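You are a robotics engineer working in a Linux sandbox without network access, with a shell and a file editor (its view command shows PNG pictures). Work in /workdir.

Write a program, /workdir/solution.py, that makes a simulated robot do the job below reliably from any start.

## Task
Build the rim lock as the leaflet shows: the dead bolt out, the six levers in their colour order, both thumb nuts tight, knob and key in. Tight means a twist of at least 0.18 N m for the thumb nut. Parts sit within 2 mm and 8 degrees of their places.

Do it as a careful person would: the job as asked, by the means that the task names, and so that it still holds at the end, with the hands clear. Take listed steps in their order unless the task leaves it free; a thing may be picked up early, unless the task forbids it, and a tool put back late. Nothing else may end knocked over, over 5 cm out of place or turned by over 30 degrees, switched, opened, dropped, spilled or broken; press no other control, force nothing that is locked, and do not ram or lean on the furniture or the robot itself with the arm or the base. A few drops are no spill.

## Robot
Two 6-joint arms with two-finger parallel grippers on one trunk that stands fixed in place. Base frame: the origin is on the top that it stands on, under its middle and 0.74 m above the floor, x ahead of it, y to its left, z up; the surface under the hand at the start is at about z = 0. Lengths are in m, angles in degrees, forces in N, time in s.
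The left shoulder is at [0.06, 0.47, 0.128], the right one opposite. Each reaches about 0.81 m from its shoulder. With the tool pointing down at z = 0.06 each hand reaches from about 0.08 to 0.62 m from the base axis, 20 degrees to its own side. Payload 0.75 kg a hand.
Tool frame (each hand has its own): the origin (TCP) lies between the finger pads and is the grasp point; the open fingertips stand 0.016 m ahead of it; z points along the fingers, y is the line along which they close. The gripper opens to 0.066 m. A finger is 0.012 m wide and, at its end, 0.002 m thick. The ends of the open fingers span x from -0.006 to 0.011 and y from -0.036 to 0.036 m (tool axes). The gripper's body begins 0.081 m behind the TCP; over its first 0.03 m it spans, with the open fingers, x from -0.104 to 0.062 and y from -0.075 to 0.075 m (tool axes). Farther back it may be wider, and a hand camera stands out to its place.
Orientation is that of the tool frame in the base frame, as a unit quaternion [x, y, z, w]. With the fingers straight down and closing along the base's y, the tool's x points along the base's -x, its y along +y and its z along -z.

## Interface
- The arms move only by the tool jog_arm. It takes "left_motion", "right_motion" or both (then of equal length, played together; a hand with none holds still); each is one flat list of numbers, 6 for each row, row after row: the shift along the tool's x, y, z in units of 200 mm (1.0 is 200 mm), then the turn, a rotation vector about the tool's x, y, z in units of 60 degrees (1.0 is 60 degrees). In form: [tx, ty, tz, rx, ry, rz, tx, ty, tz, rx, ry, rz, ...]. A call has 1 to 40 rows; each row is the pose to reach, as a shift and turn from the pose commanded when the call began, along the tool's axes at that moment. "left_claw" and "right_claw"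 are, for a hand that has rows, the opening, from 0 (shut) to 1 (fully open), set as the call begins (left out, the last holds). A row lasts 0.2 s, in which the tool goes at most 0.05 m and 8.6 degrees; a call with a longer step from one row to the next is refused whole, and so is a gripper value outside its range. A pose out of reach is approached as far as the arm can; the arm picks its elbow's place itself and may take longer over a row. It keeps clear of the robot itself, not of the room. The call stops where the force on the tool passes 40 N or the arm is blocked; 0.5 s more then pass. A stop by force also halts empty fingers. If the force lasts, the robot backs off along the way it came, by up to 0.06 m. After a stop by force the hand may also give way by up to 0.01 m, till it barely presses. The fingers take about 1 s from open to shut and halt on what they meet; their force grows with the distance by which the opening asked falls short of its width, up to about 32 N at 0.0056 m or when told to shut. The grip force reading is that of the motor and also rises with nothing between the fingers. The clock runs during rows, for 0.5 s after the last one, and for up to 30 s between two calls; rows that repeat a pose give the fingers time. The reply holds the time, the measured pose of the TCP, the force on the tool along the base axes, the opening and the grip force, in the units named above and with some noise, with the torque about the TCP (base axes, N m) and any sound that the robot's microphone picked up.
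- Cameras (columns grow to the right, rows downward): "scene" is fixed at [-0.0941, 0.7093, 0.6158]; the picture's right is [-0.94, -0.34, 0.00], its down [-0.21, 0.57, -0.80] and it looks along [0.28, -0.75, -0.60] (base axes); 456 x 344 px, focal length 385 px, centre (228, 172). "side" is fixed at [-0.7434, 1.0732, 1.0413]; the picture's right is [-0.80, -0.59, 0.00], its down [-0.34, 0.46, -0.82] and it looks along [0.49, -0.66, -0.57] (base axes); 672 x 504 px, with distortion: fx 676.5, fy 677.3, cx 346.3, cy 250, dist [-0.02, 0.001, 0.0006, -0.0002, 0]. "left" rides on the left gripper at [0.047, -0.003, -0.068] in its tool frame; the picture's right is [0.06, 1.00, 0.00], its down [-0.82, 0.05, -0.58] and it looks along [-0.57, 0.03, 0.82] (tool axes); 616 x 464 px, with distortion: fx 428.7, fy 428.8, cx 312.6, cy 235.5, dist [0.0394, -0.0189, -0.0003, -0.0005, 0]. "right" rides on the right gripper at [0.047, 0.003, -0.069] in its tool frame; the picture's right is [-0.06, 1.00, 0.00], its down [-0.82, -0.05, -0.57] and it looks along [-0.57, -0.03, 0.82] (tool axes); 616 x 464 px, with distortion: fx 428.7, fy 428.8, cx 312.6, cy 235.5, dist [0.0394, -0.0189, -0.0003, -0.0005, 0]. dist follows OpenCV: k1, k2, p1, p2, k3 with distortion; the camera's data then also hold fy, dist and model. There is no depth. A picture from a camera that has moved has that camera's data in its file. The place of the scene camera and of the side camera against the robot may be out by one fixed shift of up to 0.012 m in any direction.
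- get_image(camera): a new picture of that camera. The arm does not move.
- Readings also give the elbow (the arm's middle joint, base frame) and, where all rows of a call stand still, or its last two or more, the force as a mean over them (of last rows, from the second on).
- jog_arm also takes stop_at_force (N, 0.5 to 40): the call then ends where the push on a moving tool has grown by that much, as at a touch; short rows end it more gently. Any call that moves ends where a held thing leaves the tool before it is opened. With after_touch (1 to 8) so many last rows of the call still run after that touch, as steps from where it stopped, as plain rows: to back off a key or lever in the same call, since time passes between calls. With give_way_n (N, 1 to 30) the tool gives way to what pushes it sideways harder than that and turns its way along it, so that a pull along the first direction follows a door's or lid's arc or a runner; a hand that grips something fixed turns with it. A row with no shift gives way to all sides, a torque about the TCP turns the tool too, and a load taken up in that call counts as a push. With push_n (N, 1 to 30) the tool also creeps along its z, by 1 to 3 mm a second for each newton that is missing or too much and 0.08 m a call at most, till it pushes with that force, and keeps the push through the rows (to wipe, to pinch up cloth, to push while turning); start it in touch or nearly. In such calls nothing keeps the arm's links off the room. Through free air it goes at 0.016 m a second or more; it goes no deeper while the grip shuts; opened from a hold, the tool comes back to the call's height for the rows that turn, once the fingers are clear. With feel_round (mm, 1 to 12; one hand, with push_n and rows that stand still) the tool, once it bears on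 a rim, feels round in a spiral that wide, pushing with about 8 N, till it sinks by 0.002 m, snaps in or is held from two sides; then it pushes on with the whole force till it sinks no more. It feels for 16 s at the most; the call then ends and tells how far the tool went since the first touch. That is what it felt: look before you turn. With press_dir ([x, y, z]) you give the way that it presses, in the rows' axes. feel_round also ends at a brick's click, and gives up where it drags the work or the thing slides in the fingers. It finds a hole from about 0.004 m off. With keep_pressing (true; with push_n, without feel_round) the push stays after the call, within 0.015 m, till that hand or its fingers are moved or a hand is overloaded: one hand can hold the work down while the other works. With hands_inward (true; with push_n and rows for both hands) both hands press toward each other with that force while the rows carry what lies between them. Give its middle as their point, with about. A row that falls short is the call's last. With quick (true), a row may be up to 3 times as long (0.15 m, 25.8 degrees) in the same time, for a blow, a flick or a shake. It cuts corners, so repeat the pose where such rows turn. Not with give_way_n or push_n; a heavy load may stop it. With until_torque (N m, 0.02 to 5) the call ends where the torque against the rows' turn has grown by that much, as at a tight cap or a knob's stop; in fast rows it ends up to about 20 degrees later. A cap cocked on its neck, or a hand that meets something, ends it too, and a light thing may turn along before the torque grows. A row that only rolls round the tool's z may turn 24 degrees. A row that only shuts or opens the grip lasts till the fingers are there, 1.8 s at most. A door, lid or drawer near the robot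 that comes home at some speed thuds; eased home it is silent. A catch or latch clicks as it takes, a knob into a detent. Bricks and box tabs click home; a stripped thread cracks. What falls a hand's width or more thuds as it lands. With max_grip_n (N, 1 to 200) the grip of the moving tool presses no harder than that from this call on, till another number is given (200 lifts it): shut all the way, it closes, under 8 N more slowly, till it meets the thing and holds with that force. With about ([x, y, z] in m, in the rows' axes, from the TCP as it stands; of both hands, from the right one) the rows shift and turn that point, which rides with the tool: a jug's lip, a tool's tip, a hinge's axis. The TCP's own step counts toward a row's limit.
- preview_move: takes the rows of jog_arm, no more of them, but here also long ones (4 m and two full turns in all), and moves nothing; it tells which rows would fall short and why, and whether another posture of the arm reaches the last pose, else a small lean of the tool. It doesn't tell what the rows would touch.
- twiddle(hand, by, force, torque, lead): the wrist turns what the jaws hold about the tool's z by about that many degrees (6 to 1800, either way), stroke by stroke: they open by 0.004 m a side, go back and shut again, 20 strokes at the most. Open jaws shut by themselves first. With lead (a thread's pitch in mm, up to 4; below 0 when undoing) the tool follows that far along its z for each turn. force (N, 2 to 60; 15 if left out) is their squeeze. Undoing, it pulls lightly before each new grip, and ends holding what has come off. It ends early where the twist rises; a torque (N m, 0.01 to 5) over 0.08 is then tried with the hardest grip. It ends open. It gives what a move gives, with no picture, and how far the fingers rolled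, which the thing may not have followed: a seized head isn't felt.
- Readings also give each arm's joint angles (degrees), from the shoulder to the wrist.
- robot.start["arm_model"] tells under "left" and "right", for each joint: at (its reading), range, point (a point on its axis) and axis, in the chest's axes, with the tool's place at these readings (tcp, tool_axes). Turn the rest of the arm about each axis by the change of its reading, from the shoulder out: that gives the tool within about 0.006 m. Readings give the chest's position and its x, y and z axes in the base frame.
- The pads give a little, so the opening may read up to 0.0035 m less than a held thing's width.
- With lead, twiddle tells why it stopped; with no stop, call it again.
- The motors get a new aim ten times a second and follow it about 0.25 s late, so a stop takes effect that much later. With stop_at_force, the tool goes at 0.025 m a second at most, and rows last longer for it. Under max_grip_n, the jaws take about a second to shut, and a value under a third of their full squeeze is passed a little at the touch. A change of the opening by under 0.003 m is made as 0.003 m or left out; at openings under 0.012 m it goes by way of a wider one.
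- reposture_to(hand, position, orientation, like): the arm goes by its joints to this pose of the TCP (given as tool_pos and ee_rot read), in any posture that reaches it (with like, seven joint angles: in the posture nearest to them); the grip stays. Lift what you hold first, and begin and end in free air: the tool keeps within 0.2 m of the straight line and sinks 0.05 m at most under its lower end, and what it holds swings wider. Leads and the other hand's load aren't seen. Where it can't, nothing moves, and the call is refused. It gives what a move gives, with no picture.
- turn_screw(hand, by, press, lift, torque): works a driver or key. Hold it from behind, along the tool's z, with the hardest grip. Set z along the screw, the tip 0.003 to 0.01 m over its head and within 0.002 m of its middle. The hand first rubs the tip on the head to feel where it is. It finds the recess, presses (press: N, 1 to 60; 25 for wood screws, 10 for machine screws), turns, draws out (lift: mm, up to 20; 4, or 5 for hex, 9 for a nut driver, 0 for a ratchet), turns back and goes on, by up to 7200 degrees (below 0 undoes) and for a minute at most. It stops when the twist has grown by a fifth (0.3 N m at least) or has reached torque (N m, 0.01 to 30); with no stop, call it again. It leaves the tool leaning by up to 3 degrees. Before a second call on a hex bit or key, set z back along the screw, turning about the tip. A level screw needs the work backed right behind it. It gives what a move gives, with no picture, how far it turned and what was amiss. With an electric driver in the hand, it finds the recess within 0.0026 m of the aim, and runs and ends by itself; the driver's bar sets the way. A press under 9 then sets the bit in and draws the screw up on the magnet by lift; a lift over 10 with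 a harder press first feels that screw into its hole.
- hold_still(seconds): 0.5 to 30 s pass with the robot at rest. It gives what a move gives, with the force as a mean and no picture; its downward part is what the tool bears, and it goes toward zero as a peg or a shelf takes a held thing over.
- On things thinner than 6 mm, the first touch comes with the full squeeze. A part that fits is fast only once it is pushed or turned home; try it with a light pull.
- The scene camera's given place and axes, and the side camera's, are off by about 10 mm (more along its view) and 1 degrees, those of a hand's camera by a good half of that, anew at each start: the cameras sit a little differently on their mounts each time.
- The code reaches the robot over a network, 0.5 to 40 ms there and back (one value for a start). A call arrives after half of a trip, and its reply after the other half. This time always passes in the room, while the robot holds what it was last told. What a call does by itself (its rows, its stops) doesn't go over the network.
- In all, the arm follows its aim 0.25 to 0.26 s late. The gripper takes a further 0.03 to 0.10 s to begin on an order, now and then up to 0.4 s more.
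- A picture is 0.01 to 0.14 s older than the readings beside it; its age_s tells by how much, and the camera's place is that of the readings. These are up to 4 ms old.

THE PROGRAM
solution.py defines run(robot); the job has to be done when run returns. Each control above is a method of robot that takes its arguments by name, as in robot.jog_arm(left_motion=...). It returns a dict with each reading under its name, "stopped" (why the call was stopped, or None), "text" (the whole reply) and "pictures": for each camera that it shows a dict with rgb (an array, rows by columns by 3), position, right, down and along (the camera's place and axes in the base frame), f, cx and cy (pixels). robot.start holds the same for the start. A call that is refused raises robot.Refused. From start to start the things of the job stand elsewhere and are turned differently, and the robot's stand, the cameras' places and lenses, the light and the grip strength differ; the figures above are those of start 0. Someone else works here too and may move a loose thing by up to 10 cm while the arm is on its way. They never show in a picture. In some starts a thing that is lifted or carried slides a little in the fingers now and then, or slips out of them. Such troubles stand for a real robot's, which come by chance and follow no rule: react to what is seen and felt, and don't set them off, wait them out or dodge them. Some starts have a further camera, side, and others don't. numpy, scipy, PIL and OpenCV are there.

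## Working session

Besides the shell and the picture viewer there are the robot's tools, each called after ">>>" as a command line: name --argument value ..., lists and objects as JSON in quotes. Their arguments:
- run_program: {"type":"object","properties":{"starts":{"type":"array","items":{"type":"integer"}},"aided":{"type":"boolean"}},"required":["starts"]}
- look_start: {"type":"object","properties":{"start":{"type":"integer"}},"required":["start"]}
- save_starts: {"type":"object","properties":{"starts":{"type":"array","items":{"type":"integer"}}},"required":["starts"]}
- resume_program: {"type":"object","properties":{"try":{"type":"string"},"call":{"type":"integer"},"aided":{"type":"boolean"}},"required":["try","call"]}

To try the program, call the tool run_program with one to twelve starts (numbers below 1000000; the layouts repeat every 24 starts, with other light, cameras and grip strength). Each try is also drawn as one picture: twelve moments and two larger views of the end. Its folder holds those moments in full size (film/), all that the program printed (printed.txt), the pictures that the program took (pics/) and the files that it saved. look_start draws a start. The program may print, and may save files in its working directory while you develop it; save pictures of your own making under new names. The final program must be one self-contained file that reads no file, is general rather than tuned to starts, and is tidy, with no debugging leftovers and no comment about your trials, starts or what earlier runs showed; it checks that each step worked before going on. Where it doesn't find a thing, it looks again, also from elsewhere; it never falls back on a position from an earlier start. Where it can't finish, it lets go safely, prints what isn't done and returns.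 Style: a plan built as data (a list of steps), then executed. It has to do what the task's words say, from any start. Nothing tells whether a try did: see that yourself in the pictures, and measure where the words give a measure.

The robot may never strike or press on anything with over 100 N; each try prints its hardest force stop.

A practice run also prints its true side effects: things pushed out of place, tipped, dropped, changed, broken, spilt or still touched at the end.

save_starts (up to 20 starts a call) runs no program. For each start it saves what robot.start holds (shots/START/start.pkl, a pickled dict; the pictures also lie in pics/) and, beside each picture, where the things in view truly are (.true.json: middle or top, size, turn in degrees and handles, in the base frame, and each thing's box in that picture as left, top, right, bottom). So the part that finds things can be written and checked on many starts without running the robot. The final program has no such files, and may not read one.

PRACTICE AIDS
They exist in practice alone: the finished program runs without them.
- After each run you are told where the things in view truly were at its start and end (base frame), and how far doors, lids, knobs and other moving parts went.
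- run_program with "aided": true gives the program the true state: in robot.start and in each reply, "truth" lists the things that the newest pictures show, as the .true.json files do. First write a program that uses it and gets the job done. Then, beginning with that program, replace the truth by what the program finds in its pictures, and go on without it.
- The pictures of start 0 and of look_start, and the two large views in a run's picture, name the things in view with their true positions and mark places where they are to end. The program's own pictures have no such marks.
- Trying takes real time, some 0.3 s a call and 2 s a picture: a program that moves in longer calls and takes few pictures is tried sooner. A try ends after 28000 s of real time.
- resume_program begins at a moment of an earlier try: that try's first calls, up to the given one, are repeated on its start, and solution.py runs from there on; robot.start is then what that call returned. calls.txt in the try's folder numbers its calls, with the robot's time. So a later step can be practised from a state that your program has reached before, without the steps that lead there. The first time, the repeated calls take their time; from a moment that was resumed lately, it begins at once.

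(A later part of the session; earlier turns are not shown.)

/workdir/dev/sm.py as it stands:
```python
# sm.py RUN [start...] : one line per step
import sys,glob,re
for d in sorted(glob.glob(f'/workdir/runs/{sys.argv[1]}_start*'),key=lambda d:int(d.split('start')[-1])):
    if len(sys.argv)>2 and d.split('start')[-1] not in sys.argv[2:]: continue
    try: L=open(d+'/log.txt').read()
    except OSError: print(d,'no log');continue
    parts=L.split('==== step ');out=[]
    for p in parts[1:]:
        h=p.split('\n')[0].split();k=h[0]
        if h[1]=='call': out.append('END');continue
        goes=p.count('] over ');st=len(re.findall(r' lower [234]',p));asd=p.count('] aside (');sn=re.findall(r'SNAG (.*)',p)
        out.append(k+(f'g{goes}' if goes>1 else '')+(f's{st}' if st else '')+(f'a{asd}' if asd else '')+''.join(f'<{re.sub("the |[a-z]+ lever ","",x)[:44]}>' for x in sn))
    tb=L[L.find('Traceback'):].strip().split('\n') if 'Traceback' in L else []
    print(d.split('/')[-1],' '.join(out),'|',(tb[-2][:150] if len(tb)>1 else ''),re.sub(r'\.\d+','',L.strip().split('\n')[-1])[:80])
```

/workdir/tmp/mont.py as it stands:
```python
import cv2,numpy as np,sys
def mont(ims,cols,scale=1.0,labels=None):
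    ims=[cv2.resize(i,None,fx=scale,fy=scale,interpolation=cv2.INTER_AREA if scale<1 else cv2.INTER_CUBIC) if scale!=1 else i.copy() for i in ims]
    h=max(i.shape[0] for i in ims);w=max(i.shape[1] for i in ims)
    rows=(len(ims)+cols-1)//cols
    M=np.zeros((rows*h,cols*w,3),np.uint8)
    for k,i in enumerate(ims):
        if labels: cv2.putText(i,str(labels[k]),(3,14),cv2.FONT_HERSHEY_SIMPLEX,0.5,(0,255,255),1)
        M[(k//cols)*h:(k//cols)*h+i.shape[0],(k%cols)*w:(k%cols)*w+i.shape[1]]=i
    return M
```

>>> run_program --starts '[2002,2003,2006,2032]' --aided false

```text
start 2002: the program ran to its end; ended at 1178 s after 713 calls; force stops 0; side effects: none; picture: runs/049_start2002/film.png
truly, at the start (base frame, m): dead bolt middle [0.057, -0.205, 0.031], turned -90.0 degrees; red-marked lever middle [0.1, 0.199, 0.021], turned -84.0 degrees; white-marked lever middle [0.032, 0.29, 0.021], turned -84.0 degrees; blue-marked lever middle [0.158, 0.205, 0.021], turned -84.0 degrees; black-marked lever middle [0.09, 0.296, 0.021], turned -84.0 degrees; green-marked lever middle [0.043, 0.192, 0.021], turned -84.0 degrees; purple-marked lever middle [0.147, 0.302, 0.021], turned -84.0 degrees; packing washer middle [0.175, -0.302, 0.022], turned -90.0 degrees; key bush middle [0.369, -0.147, 0.005], turned -64.0 degrees; latch bolt middle [0.113, -0.205, 0.029], turned -90.0 degrees; knob follower middle [-0.008, -0.187, 0.012], turned -9.0 degrees; latch spring middle [0.058, -0.311, 0.016], turned -180.0 degrees; rim lock cover middle [0.277, 0.249, 0.03], turned -97.0 degrees; door knob middle [0.225, -0.139, 0.034], turned 115.0 degrees; pipe key middle [0.175, -0.235, 0.042], turned -90.0 degrees; thumb nut middle [0.347, -0.365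, 0.007], turned 35.0 degrees
truly, at the end (base frame, m): dead bolt middle [0.177, -0.026, 0.022], turned -90.0 degrees; red-marked lever middle [0.179, 0.005, 0.015], turned -91.0 degrees; white-marked lever middle [0.18, 0.004, 0.018], turned -89.0 degrees; blue-marked lever middle [0.179, 0.005, 0.02], turned -90.0 degrees; black-marked lever middle [0.179, 0.004, 0.022], turned -93.0 degrees; green-marked lever middle [0.179, 0.005, 0.025], turned -92.0 degrees; purple-marked lever middle [0.18, 0.004, 0.027], turned -90.0 degrees; packing washer middle [0.177, 0.024, 0.03], turned -77.0 degrees; key bush middle [0.153, -0.008, 0.016], turned 68.0 degrees; latch bolt middle [0.21, -0.041, 0.02], turned -90.0 degrees; knob follower middle [0.211, -0.015, 0.021], turned -89.0 degrees; rim lock cover middle [0.183, -0.011, 0.041], turned -90.0 degrees; door knob middle [0.211, -0.019, 0.048], turned 91.0 degrees; pipe key middle [0.153, -0.009, 0.05], turned -91.0 degrees; thumb nut middle [0.15, -0.057, 0.042], turned 77.0 degrees; thumb nut middle [0.15, 0.038, 0.042], turned 126.0 degrees
The lock is built.

start 2003: the program ran to its end; ended at 1695 s after 992 calls; force stops 0; side effects: none; picture: runs/049_start2003/film.png
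truly, at the start (base frame, m): dead bolt middle [0.057, -0.205, 0.031], turned -90.0 degrees; red-marked lever middle [0.107, 0.18, 0.021], turned -85.0 degrees; white-marked lever middle [0.041, 0.272, 0.021], turned -85.0 degrees; blue-marked lever middle [0.165, 0.185, 0.021], turned -85.0 degrees; black-marked lever middle [0.099, 0.277, 0.021], turned -85.0 degrees; green-marked lever middle [0.05, 0.175, 0.021], turned -85.0 degrees; purple-marked lever middle [0.157, 0.282, 0.021], turned -85.0 degrees; packing washer middle [0.175, -0.302, 0.022], turned -90.0 degrees; key bush middle [0.434, -0.293, 0.005], turned -72.0 degrees; latch bolt middle [0.113, -0.205, 0.029], turned -90.0 degrees; knob follower middle [0.229, -0.236, 0.012], turned 80.0 degrees; latch spring middle [0.058, -0.311, 0.016], turned -180.0 degrees; rim lock cover middle [0.295, 0.236, 0.03], turned -95.0 degrees; door knob middle [-0.03, -0.146, 0.034], turned -65.0 degrees; pipe key middle [0.175, -0.235, 0.042], turned -90.0 degrees; thumb nut middle [0.367, -0.199, 0.007], turned 6.0 degrees
truly, at the end (base frame, m): dead bolt middle [0.177, -0.026, 0.022], turned -89.0 degrees; red-marked lever middle [0.179, 0.005, 0.015], turned -88.0 degrees; white-marked lever middle [0.179, 0.005, 0.018], turned -88.0 degrees; black-marked lever middle [0.179, 0.005, 0.022], turned -90.0 degrees; green-marked lever middle [0.179, 0.005, 0.025], turned -90.0 degrees; purple-marked lever middle [0.179, 0.005, 0.027], turned -90.0 degrees; packing washer middle [0.176, 0.024, 0.03], turned -60.0 degrees; latch bolt middle [0.211, -0.04, 0.02], turned -89.0 degrees; knob follower middle [0.211, -0.014, 0.021], turned -90.0 degrees; latch spring middle [0.21, 0.021, 0.023], turned 0.0 degrees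; rim lock cover middle [0.183, -0.01, 0.041], turned -89.0 degrees; door knob middle [0.211, -0.017, 0.048], turned -90.0 degrees; pipe key middle [0.153, -0.008, 0.05], turned -89.0 degrees; thumb nut middle [0.149, 0.038, 0.042], turned 20.0 degrees; thumb nut middle [0.15, -0.057, 0.042], turned -31.0 degrees; bolt board middle [0.113, -0.24, 0.025], turned -90.0 degrees
red lever: the arm was stopped: stopped in row 9 (left hand): the held thing left the tool; the commanded pose is now the measured one
white lever: the arm was stopped: stopped in row 7 (left hand): the held thing left the tool; the commanded pose is now the measured one
white lever: the white lever does not go in
white lever: the white lever is not where it was
knob: the arm was stopped: stopped in row 9 (right hand): the held thing left the tool; the commanded pose is now the measured one
knob: the arm was stopped: stopped in row 7 (right hand): the held thing left the tool; the commanded pose is now the measured one
The lock is built.

start 2006: the program ran to its end; ended at 1549 s after 880 calls; force stops 0; side effects: none; picture: runs/049_start2006/film.png
truly, at the start (base frame, m): dead bolt middle [0.051, -0.195, 0.031], turned -89.0 degrees; red-marked lever middle [0.091, 0.191, 0.021], turned -87.0 degrees; white-marked lever middle [0.028, 0.286, 0.021], turned -87.0 degrees; blue-marked lever middle [0.149, 0.193, 0.021], turned -87.0 degrees; black-marked lever middle [0.086, 0.288, 0.021], turned -87.0 degrees; green-marked lever middle [0.033, 0.188, 0.021], turned -87.0 degrees; purple-marked lever middle [0.144, 0.291, 0.021], turned -87.0 degrees; packing washer middle [0.17, -0.291, 0.022], turned -89.0 degrees; key bush middle [-0.024, -0.212, 0.005],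 turned 88.0 degrees; latch bolt middle [0.107, -0.195, 0.029], turned -89.0 degrees; knob follower middle [0.02, -0.294, 0.024], turned -13.0 degrees; latch spring middle [0.053, -0.301, 0.017], turned -179.0 degrees; rim lock cover middle [0.272, 0.217, 0.03], turned -90.0 degrees; door knob middle [0.217, -0.114, 0.013], turned 164.0 degrees; pipe key middle [0.17, -0.224, 0.042], turned -89.0 degrees; thumb nut middle [0.332, -0.061, 0.007], turned -67.0 degrees
truly, at the end (base frame, m): dead bolt middle [0.177, -0.024, 0.022], turned -90.0 degrees; red-marked lever middle [0.179, 0.006, 0.015], turned -92.0 degrees; white-marked lever middle [0.179, 0.006, 0.018], turned -92.0 degrees; blue-marked lever middle [0.18, 0.006, 0.02], turned -89.0 degrees; black-marked lever middle [0.18, 0.006, 0.022], turned -89.0 degrees; green-marked lever middle [0.18, 0.006, 0.025], turned -89.0 degrees; purple-marked lever middle [0.18, 0.006, 0.027], turned -89.0 degrees; packing washer middle [0.177, 0.025, 0.03], turned -78.0 degrees; key bush middle [0.153, -0.007, 0.016], turned -23.0 degrees; latch bolt middle [0.211, -0.039, 0.02], turned -90.0 degrees; knob follower middle [0.211, -0.013, 0.021], turned -91.0 degrees; latch spring middle [0.211, 0.022, 0.023], turned -179.0 degrees; rim lock cover middle [0.183, -0.009, 0.041], turned -90.0 degrees; door knob middle [0.211, -0.017, 0.048], turned -91.0 degrees; pipe key middle [0.153, -0.007, 0.05], turned -88.0 degrees; thumb nut middle [0.15, 0.039, 0.042], turned -76.0 degrees
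thumb nut: the arm was stopped: stopped in row 9 (left hand): the held thing left the tool; the commanded pose is now the measured one
The lock is built.

start 2032: the program ran to its end; ended at 1227 s after 729 calls; force stops 0; side effects: none; picture: runs/049_start2032/film.png
truly, at the start (base frame, m): dead bolt middle [0.234, 0.192, 0.031], turned 89.0 degrees; red-marked lever middle [0.213, -0.17, 0.021], turned 95.0 degrees; white-marked lever middle [0.28, -0.262, 0.021], turned 95.0 degrees; blue-marked lever middle [0.156, -0.175, 0.021], turned 95.0 degrees; black-marked lever middle [0.222, -0.268, 0.021], turned 95.0 degrees; green-marked lever middle [0.271, -0.165, 0.021], turned 95.0 degrees; purple-marked lever middle [0.164, -0.273, 0.021], turned 95.0 degrees; packing washer middle [0.117, 0.29, 0.022], turned 89.0 degrees; key bush middle [0.306, 0.244, 0.005], turned 166.0 degrees; latch bolt middle [0.178, 0.193, 0.029], turned 89.0 degrees; knob follower middle [0.038, 0.356, 0.012], turned -179.0 degrees; latch spring middle [0.235, 0.298, 0.016], turned -1.0 degrees; rim lock cover middle [0.016, -0.249, 0.03], turned 80.0 degrees; door knob middle [0.022, -0.091, 0.034], turned 56.0 degrees; pipe key middle [0.117, 0.223, 0.042], turned 89.0 degrees; thumb nut middle [0.15, 0.371, 0.007], turned 24.0 degrees
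truly, at the end (base frame, m): dead bolt middle [0.123, 0.026, 0.022], turned 90.0 degrees; red-marked lever middle [0.12, -0.004, 0.015], turned 92.0 degrees; white-marked lever middle [0.12, -0.004, 0.018], turned 92.0 degrees; blue-marked lever middle [0.12, -0.004, 0.02], turned 92.0 degrees; black-marked lever middle [0.12, -0.004, 0.022], turned 92.0 degrees; green-marked lever middle [0.12, -0.004, 0.025], turned 91.0 degrees; purple-marked lever middle [0.12, -0.004, 0.027], turned 91.0 degrees; packing washer middle [0.123, -0.023, 0.03], turned 86.0 degrees; key bush middle [0.147, 0.008, 0.016], turned 20.0 degrees; latch bolt middle [0.09, 0.04, 0.02], turned 90.0 degrees; knob follower middle [0.089, 0.015, 0.021], turned 91.0 degrees; latch spring middle [0.089, -0.02, 0.023], turned -180.0 degrees; rim lock cover middle [0.117, 0.011, 0.041], turned 89.0 degrees; door knob middle [0.089, 0.019, 0.048], turned 91.0 degrees; pipe key middle [0.147, 0.009, 0.05], turned 90.0 degrees; thumb nut middle [0.15, 0.057, 0.042], turned -81.0 degrees
The lock is built.
```

```bash
cd /workdir && ls runs | tail -8 && cmp solution.py keep/solution_049.py && echo same && python3 dev/sm.py 049 | tail -40
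```

```text
045_start1031
046_start1007
047_start1026
048_start1013
049_start2002
049_start2003
049_start2006
049_start2032
same
/workdir/runs/049_start2002 no log
/workdir/runs/049_start2003 no log
/workdir/runs/049_start2006 no log
/workdir/runs/049_start2032 no log
```

View /workdir/runs/049_start2003/film.png

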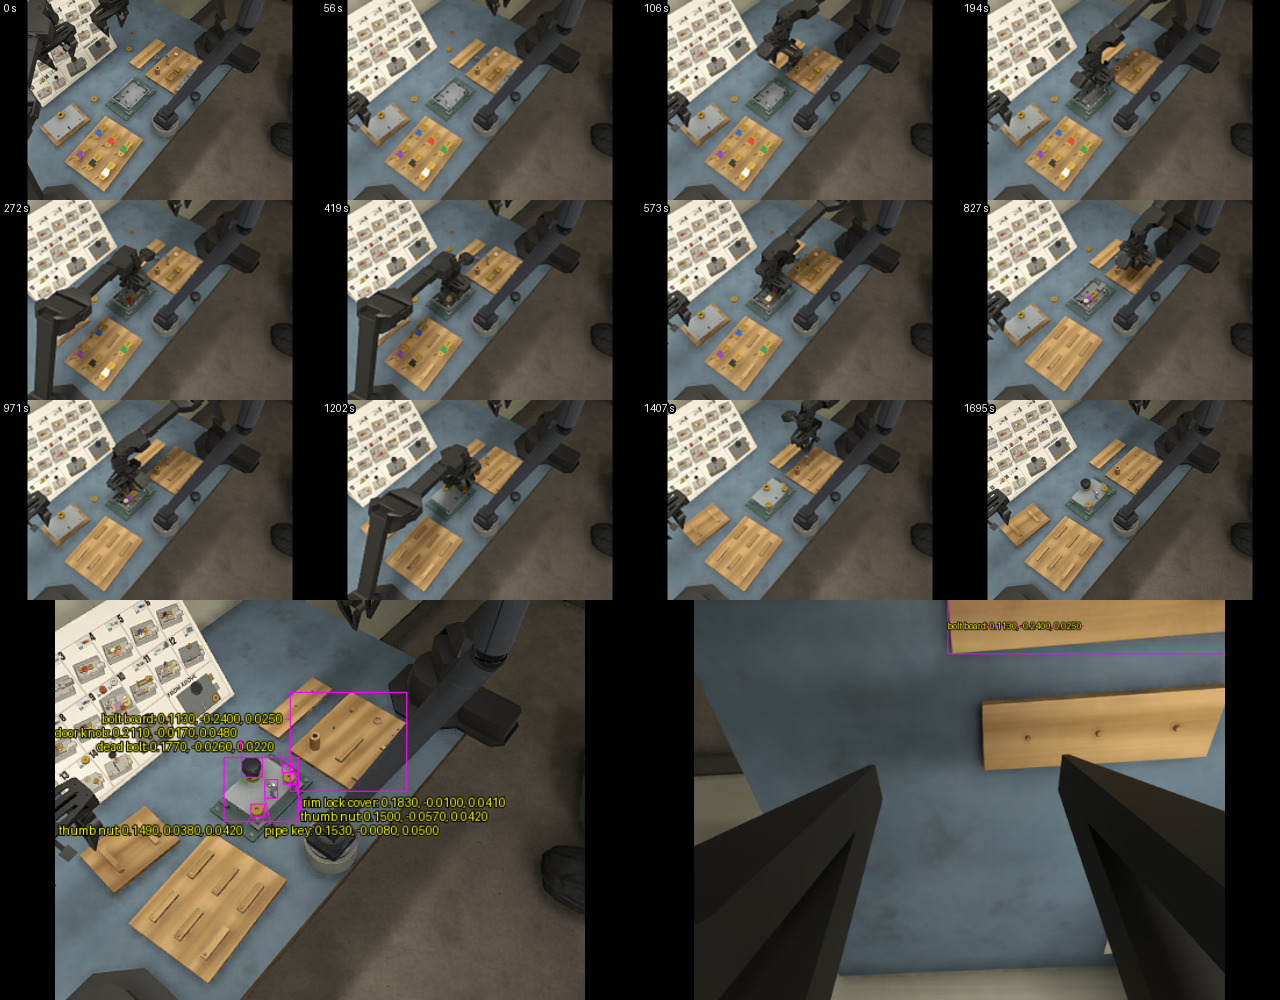

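```bash
cd /workdir && cat dev/mont.py; ls runs/049_start2002; ls runs/049_start2002/pics | grep -v json | tr '\n' ' ' | cut -c1-3000; echo; tail -5 runs/049_start2002/calls.txt; grep -n "until_torque" runs/049_start2002/calls.txt | head -3
```

```text
import sys,glob,cv2,numpy as np
run=sys.argv[1];ims=[]
for k in sys.argv[2:]:
    f=glob.glob(f'/workdir/runs/{run}/pics/{int(k):03d}_*.png')[0];im=cv2.imread(f);im=cv2.resize(im,(462,348),interpolation=cv2.INTER_AREA)
    cv2.putText(im,f.split('/')[-1],(5,20),0,0.7,(0,255,255),2);ims.append(im)
n=3 if len(ims)>4 else 2
while len(ims)%n: ims.append(ims[0]*0)
cv2.imwrite('/workdir/tmp/a.png',np.vstack([np.hstack(ims[i:i+n]) for i in range(0,len(ims),n)]))
calls.txt
film
film.png
pics
printed.txt
solution.py
000_left.png 000_right.png 000_scene.png 000_side.png 008_left.png 010_left.png 014_left.png 016_left.png 019_left.png 021_left.png 024_left.png 026_left.png 029_left.png 034_right.png 037_right.png 041_right.png 043_right.png 046_right.png 048_right.png 051_right.png 053_right.png 056_right.png 059_right.png 061_right.png 064_right.png 066_right.png 068_right.png 073_left.png 076_left.png 078_left.png 080_left.png 083_left.png 090_right.png 099_right.png 113_right.png 115_right.png 120_left.png 131_left.png 147_left.png 151_left.png 160_left.png 183_left.png 186_left.png 195_left.png 209_left.png 212_left.png 221_left.png 232_left.png 235_left.png 246_left.png 263_left.png 266_left.png 275_left.png 292_left.png 295_right.png 297_right.png 301_right.png 311_right.png 327_right.png 331_right.png 340_right.png 346_right.png 349_right.png 360_right.png 373_right.png 375_right.png 379_right.png 390_right.png 412_right.png 414_right.png 416_right.png 420_right.png 423_right.png 431_right.png 450_right.png 452_right.png 454_right.png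 458_left.png 467_left.png 468_left.png 470_left.png 500_left.png 503_right.png 506_right.png 510_right.png 520_right.png 531_right.png 539_right.png 549_right.png 558_right.png 567_right.png 577_right.png 587_right.png 600_right.png 602_right.png 605_right.png 609_right.png 619_right.png 620_right.png 622_right.png 637_right.png 646_right.png 654_right.png 662_right.png 674_right.png 683_right.png 693_right.png 706_right.png 710_right.png 718_right.png 720_right.png 735_right.png 737_right.png 740_right.png 743_right.png 754_right.png 767_right.png 

709 1170.2 s jog_arm
710 1171.9 s jog_arm
711 1174.3 s jog_arm
712 1174.3 s get_image
713 1177.8 s jog_arm
```

```bash
cd /workdir && cat > dev/endview.py <<'E'
import sys,glob,cv2,numpy as np
rows=[]
for run in sys.argv[1:]:
    F=sorted(glob.glob(f'/workdir/runs/{run}/pics/*.png'),key=lambda f:int(f.split('/')[-1].split('_')[0]))
    def purple(f):
        b,g,r=np.log(cv2.imread(f)[::3,::3].astype(np.float32)+6).transpose(2,0,1)
        return ((r-g>.25)&(b-g>.3)).sum()
    P=[f for f in F[len(F)//3:] if purple(f)>120]
    ims=[]
    for f in P[-4:-2]+F[-1:]:
        im=cv2.imread(f)[:400,60:560];im=cv2.resize(im,(450,360),interpolation=cv2.INTER_AREA);cv2.putText(im,run[-4:]+' '+f.split('/')[-1],(5,20),0,0.6,(0,255,255),2);ims.append(im)
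    rows.append(np.hstack(ims))
cv2.imwrite('/workdir/tmp/a.png',np.vstack(rows))
E
python3 dev/endview.py 049_start2002 049_start2003 049_start2006 049_start2032
```

```text
(no output)
```

View /workdir/tmp/a.png

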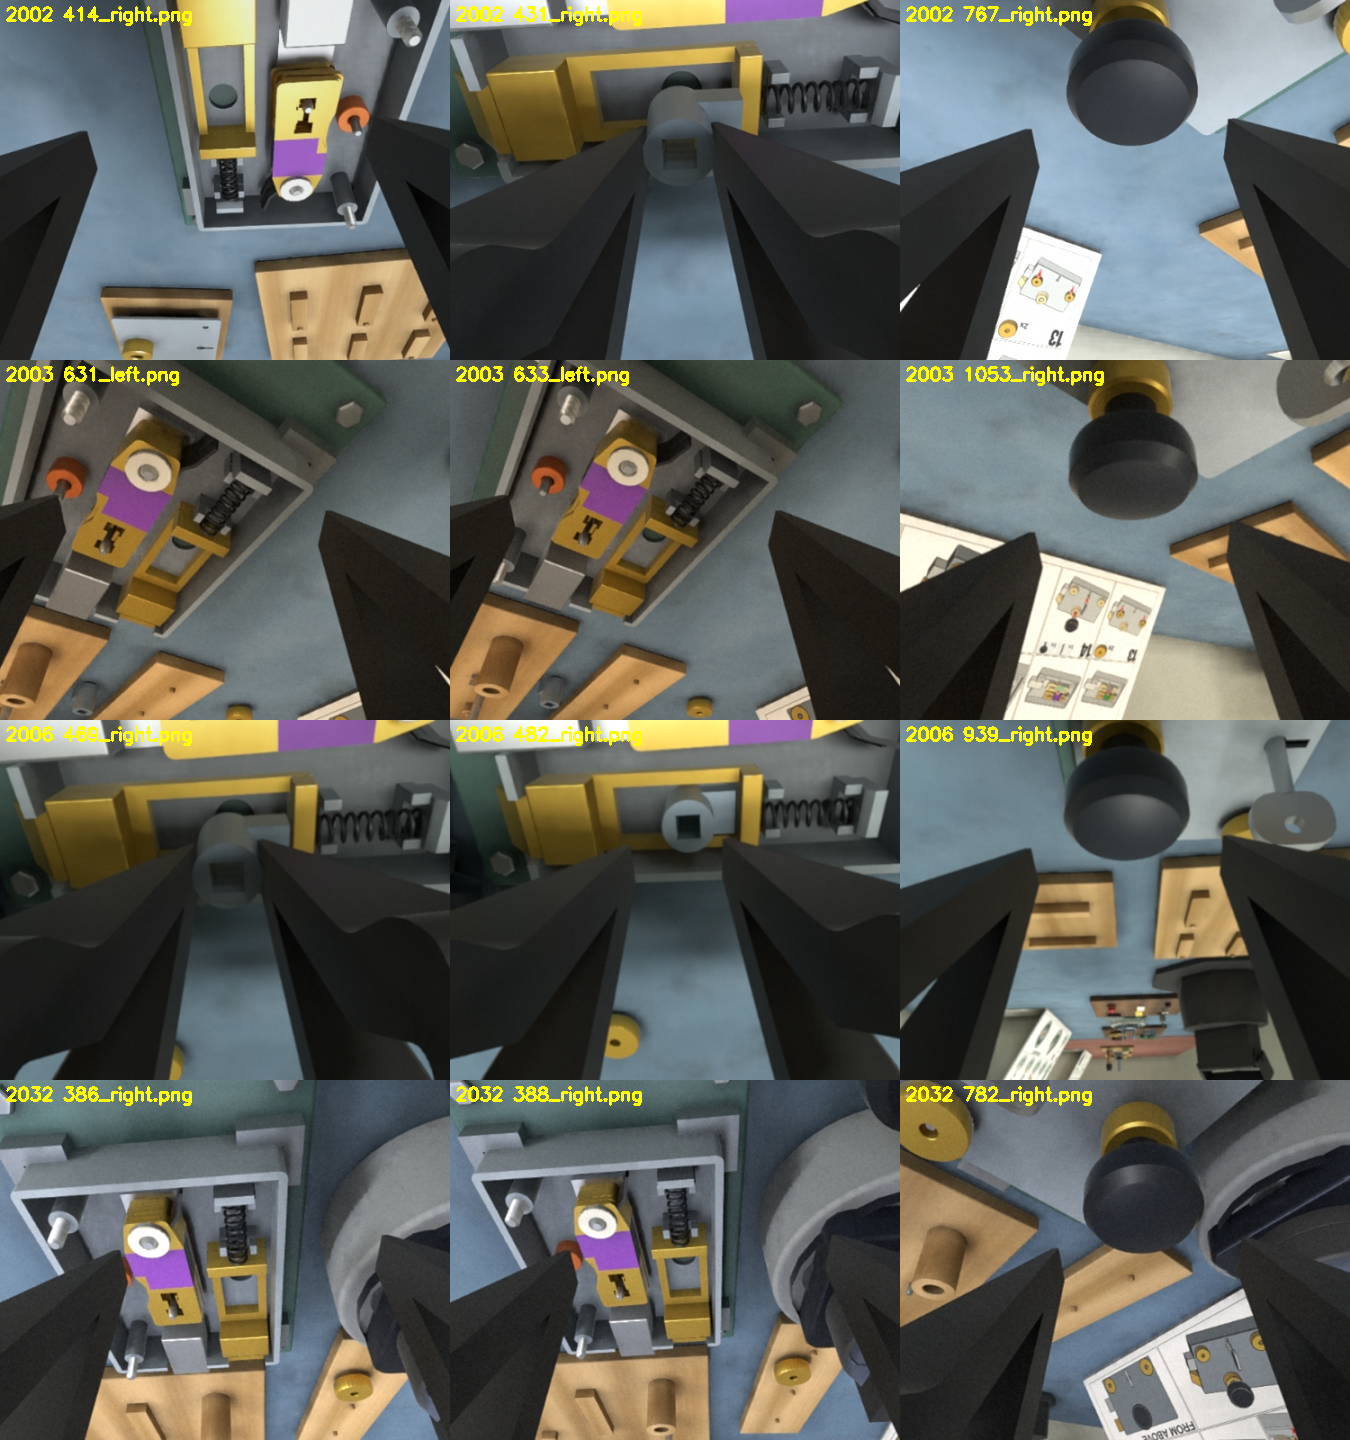

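```bash
cd /workdir && ls runs/049_start2006/film; cat > dev/endfilm.py <<'E'
import sys,glob,cv2,numpy as np
ims=[]
for run in sys.argv[1:]:
    im=cv2.imread(f'/workdir/runs/{run}/film.png')[600:,55:585]
    im=cv2.resize(im[90:300,150:400],None,fx=2.4,fy=2.4,interpolation=cv2.INTER_CUBIC);cv2.putText(im,run,(5,20),0,0.7,(0,0,255),2);ims.append(im)
while len(ims)%2: ims.append(ims[0]*0)
cv2.imwrite('/workdir/tmp/a.png',np.vstack([np.hstack(ims[i:i+2]) for i in range(0,len(ims),2)]))
E
python3 dev/endfilm.py 049_start2006 049_start2032
```

```text
00_0s.png
01_40s.png
02_107s.png
03_175s.png
04_249s.png
05_383s.png
06_525s.png
07_802s.png
08_939s.png
09_1099s.png
10_1354s.png
11_1549s.png
```

View /workdir/tmp/a.png

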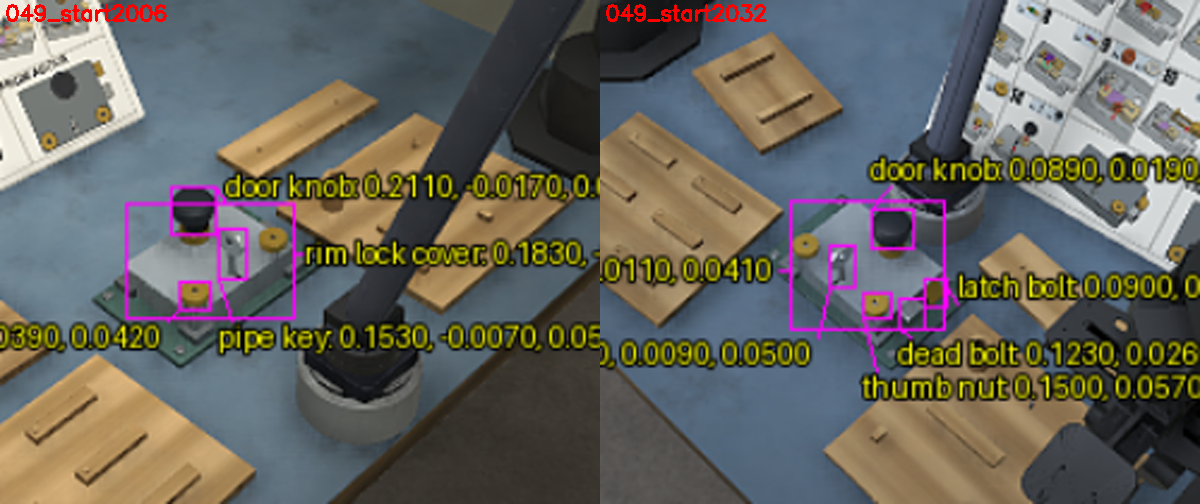

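>>> run_program --starts '[2007,2013,2017,2038]' --aided false

```text
start 2007: the program ran to its end; ended at 1276 s after 743 calls; force stops 0; side effects: none; picture: runs/050_start2007/film.png
truly, at the start (base frame, m): dead bolt middle [0.057, -0.205, 0.031], turned -90.0 degrees; red-marked lever middle [0.102, 0.193, 0.021], turned -92.0 degrees; white-marked lever middle [0.047, 0.292, 0.021], turned -92.0 degrees; blue-marked lever middle [0.16, 0.191, 0.021], turned -92.0 degrees; black-marked lever middle [0.105, 0.291, 0.021], turned -92.0 degrees; green-marked lever middle [0.044, 0.194, 0.021], turned -92.0 degrees; purple-marked lever middle [0.163, 0.289, 0.021], turned -92.0 degrees; packing washer middle [0.175, -0.302, 0.022], turned -90.0 degrees; key bush middle [0.365, -0.135, 0.005], turned -147.0 degrees; latch bolt middle [0.113, -0.205, 0.029], turned -90.0 degrees; knob follower middle [0.249, -0.356, 0.012], turned -18.0 degrees; latch spring middle [0.058, -0.311, 0.016], turned -180.0 degrees; rim lock cover middle [0.274, 0.202, 0.03], turned -90.0 degrees; door knob middle [0.228, -0.295, 0.034], turned -170.0 degrees; pipe key middle [0.175, -0.235, 0.042], turned -90.0 degrees; thumb nut middle [0.279, 0.035, 0.007], turned -173.0 degrees
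truly, at the end (base frame, m): dead bolt middle [0.177, -0.026, 0.022], turned -89.0 degrees; red-marked lever middle [0.179, 0.005, 0.015], turned -89.0 degrees; white-marked lever middle [0.179, 0.005, 0.018], turned -90.0 degrees; blue-marked lever middle [0.179, 0.005, 0.02], turned -90.0 degrees; black-marked lever middle [0.179, 0.005, 0.022], turned -89.0 degrees; green-marked lever middle [0.178, 0.005, 0.025], turned -89.0 degrees; purple-marked lever middle [0.178, 0.005, 0.027], turned -89.0 degrees; packing washer middle [0.176, 0.024, 0.03], turned -20.0 degrees; key bush middle [0.152, -0.008, 0.016], turned 157.0 degrees; latch bolt middle [0.211, -0.039, 0.02], turned -89.0 degrees; knob follower middle [0.211, -0.014, 0.021], turned -94.0 degrees; latch spring middle [0.21, 0.021, 0.023], turned 1.0 degrees; rim lock cover middle [0.182, -0.01, 0.041], turned -90.0 degrees; door knob middle [0.21, -0.017, 0.048], turned -94.0 degrees; pipe key middle [0.152, -0.008, 0.05], turned -90.0 degrees; thumb nut middle [0.15, -0.057, 0.042], turned 154.0 degrees
purple lever: the arm was stopped: stopped in row 8 (left hand): the held thing left the tool; the commanded pose is now the measured one
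cover: the arm was stopped: stopped in row 9 (left hand): the held thing left the tool; the commanded pose is now the measured one
The lock is built.

start 2013: the program ran to its end; ended at 1344 s after 802 calls; force stops 0; side effects: none; picture: runs/050_start2013/film.png
truly, at the start (base frame, m): dead bolt middle [0.038, -0.216, 0.031], turned -85.0 degrees; red-marked lever middle [0.076, 0.195, 0.021], turned -85.0 degrees; white-marked lever middle [0.01, 0.287, 0.021], turned -85.0 degrees; blue-marked lever middle [0.134, 0.199, 0.021], turned -85.0 degrees; black-marked lever middle [0.068, 0.292, 0.021], turned -85.0 degrees; green-marked lever middle [0.019, 0.19, 0.021], turned -85.0 degrees; purple-marked lever middle [0.126, 0.297, 0.021], turned -85.0 degrees; packing washer middle [0.164, -0.302, 0.022], turned -85.0 degrees; key bush middle [0.272, -0.001, 0.005], turned -45.0 degrees; latch bolt middle [0.094, -0.211, 0.029], turned -85.0 degrees; knob follower middle [0.272, -0.08, 0.012], turned -76.0 degrees; latch spring middle [0.047, -0.321, 0.016], turned -175.0 degrees; rim lock cover middle [0.26, 0.217, 0.03], turned -87.0 degrees; door knob middle [0.32, -0.311, 0.034], turned -135.0 degrees; pipe key middle [0.158, -0.236, 0.042], turned -85.0 degrees; thumb nut middle [0.322, -0.051, 0.007], turned -75.0 degrees
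truly, at the end (base frame, m): dead bolt middle [0.178, -0.026, 0.022], turned -90.0 degrees; red-marked lever middle [0.18, 0.004, 0.015], turned -89.0 degrees; white-marked lever middle [0.18, 0.004, 0.018], turned -89.0 degrees; blue-marked lever middle [0.18, 0.005, 0.02], turned -91.0 degrees; black-marked lever middle [0.18, 0.004, 0.022], turned -91.0 degrees; green-marked lever middle [0.18, 0.004, 0.025], turned -91.0 degrees; purple-marked lever middle [0.18, 0.005, 0.027], turned -90.0 degrees; packing washer middle [0.178, 0.024, 0.03], turned -59.0 degrees; key bush middle [0.154, -0.008, 0.016], turned -113.0 degrees; latch bolt middle [0.212, -0.04, 0.02], turned -90.0 degrees; knob follower middle [0.211, -0.014, 0.021], turned -89.0 degrees; latch spring middle [0.211, 0.02, 0.024], turned 1.0 degrees; rim lock cover middle [0.184, -0.01, 0.041], turned -90.0 degrees; door knob middle [0.211, -0.018, 0.048], turned -89.0 degrees; pipe key middle [0.154, -0.008, 0.05], turned -90.0 degrees; thumb nut middle [0.151, -0.057, 0.042], turned -71.0 degrees
purple lever: the arm was stopped: stopped in row 6 (left hand): the held thing left the tool; the commanded pose is now the measured one
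purple lever: the fingers did not close on the purple lever as they should
cover: the arm was stopped: stopped in row 7 (left hand): the held thing left the tool; the commanded pose is now the measured one
The lock is built.

start 2017: the program ran to its end; ended at 1361 s after 831 calls; force stops 0; side effects: none; picture: runs/050_start2017/film.png
truly, at the start (base frame, m): dead bolt middle [0.043, -0.191, 0.031], turned -94.0 degrees; red-marked lever middle [0.062, 0.211, 0.021], turned -91.0 degrees; white-marked lever middle [0.006, 0.31, 0.021], turned -91.0 degrees; blue-marked lever middle [0.12, 0.209, 0.021], turned -91.0 degrees; black-marked lever middle [0.064, 0.309, 0.021], turned -91.0 degrees; green-marked lever middle [0.004, 0.212, 0.021], turned -91.0 degrees; purple-marked lever middle [0.122, 0.307, 0.021], turned -91.0 degrees; packing washer middle [0.155, -0.295, 0.022], turned -94.0 degrees; key bush middle [0.37, -0.261, 0.005], turned 47.0 degrees; latch bolt middle [0.099, -0.195, 0.029], turned -94.0 degrees; knob follower middle [0.189, -0.377, 0.012], turned 152.0 degrees; latch spring middle [0.037, -0.297, 0.016], turned 176.0 degrees; rim lock cover middle [0.286, 0.214, 0.03], turned -109.0 degrees; door knob middle [0.092, -0.323, 0.025], turned 143.0 degrees; pipe key middle [0.159, -0.228, 0.042], turned -94.0 degrees; thumb nut middle [0.418, -0.254, 0.007], turned 127.0 degrees
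truly, at the end (base frame, m): dead bolt middle [0.177, -0.024, 0.022], turned -90.0 degrees; red-marked lever middle [0.179, 0.006, 0.015], turned -92.0 degrees; white-marked lever middle [0.179, 0.006, 0.018], turned -92.0 degrees; blue-marked lever middle [0.179, 0.006, 0.02], turned -92.0 degrees; black-marked lever middle [0.179, 0.006, 0.022], turned -90.0 degrees; green-marked lever middle [0.179, 0.006, 0.025], turned -90.0 degrees; purple-marked lever middle [0.18, 0.006, 0.027], turned -88.0 degrees; packing washer middle [0.177, 0.025, 0.03], turned -71.0 degrees; key bush middle [0.153, -0.007, 0.016], turned 36.0 degrees; latch bolt middle [0.211, -0.039, 0.02], turned -91.0 degrees; knob follower middle [0.211, -0.013, 0.021], turned -88.0 degrees; latch spring middle [0.212, 0.021, 0.023], turned 180.0 degrees; rim lock cover middle [0.183, -0.009, 0.041], turned -90.0 degrees; door knob middle [0.211, -0.017, 0.048], turned 92.0 degrees; pipe key middle [0.153, -0.007, 0.05], turned -89.0 degrees; thumb nut middle [0.15, 0.039, 0.042], turned 152.0 degrees
thumb nut: the arm was stopped: stopped in row 2 (right hand): the held thing left the tool; the commanded pose is now the measured one
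thumb nut: the arm was stopped: stopped in row 19 (right hand): the held thing left the tool; the commanded pose is now the measured one
thumb nut: the thumb nut is not where it was
The lock is built.

start 2038: the program ran to its end; ended at 1318 s after 771 calls; force stops 0; side effects: none; picture: runs/050_start2038/film.png
truly, at the start (base frame, m): dead bolt middle [0.274, 0.229, 0.031], turned 103.0 degrees; red-marked lever middle [0.214, -0.206, 0.021], turned 79.0 degrees; white-marked lever middle [0.253, -0.313, 0.021], turned 79.0 degrees; blue-marked lever middle [0.157, -0.195, 0.021], turned 79.0 degrees; black-marked lever middle [0.196, -0.302, 0.021], turned 79.0 degrees; green-marked lever middle [0.271, -0.217, 0.021], turned 79.0 degrees; purple-marked lever middle [0.139, -0.291, 0.021], turned 79.0 degrees; key bush middle [-0.079, -0.021, 0.005], turned 50.0 degrees; latch bolt middle [0.219, 0.217, 0.029], turned 103.0 degrees; knob follower middle [0.068, 0.275, 0.012], turned 139.0 degrees; latch spring middle [0.25, 0.332, 0.016], turned 13.0 degrees; rim lock cover middle [0.018, -0.197, 0.03], turned 82.0 degrees; door knob middle [-0.035, 0.272, 0.034], turned -150.0 degrees; pipe key middle [0.152, 0.232, 0.042], turned 103.0 degrees; thumb nut middle [0.244, 0.083, 0.007], turned -42.0 degrees; thumb nut middle [-0.065, 0.188, 0.007], turned 178.0 degrees
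truly, at the end (base frame, m): dead bolt middle [0.123, 0.026, 0.022], turned 90.0 degrees; red-marked lever middle [0.12, -0.004, 0.015], turned 90.0 degrees; white-marked lever middle [0.12, -0.004, 0.018], turned 90.0 degrees; blue-marked lever middle [0.12, -0.004, 0.02], turned 90.0 degrees; black-marked lever middle [0.12, -0.004, 0.022], turned 90.0 degrees; green-marked lever middle [0.12, -0.004, 0.025], turned 90.0 degrees; purple-marked lever middle [0.121, -0.004, 0.027], turned 90.0 degrees; key bush middle [0.147, 0.009, 0.016], turned 153.0 degrees; latch bolt middle [0.089, 0.041, 0.02], turned 90.0 degrees; knob follower middle [0.089, 0.014, 0.021], turned 90.0 degrees; latch spring middle [0.089, -0.02, 0.024], turned -179.0 degrees; rim lock cover middle [0.117, 0.01, 0.041], turned 90.0 degrees; door knob middle [0.089, 0.018, 0.048], turned -180.0 degrees; pipe key middle [0.147, 0.008, 0.05], turned 89.0 degrees; thumb nut middle [0.15, 0.057, 0.042], turned -134.0 degrees; thumb nut middle [0.15, -0.038, 0.042], turned 109.0 degrees
red lever: the arm was stopped: stopped in row 7 (right hand): the held thing left the tool; the commanded pose is now the measured one
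key bush: the arm could not follow its way
knob: the arm was stopped: stopped in row 7 (left hand): the held thing left the tool; the commanded pose is now the measured one
The lock is built.
```

```bash
cd /workdir && python3 dev/endview.py 050_start2007 050_start2013 050_start2017 050_start2038 && cp tmp/a.png tmp/b.png && python3 dev/endfilm.py 050_start2007 050_start2013 050_start2017 050_start2038
```

```text
(no output)
```

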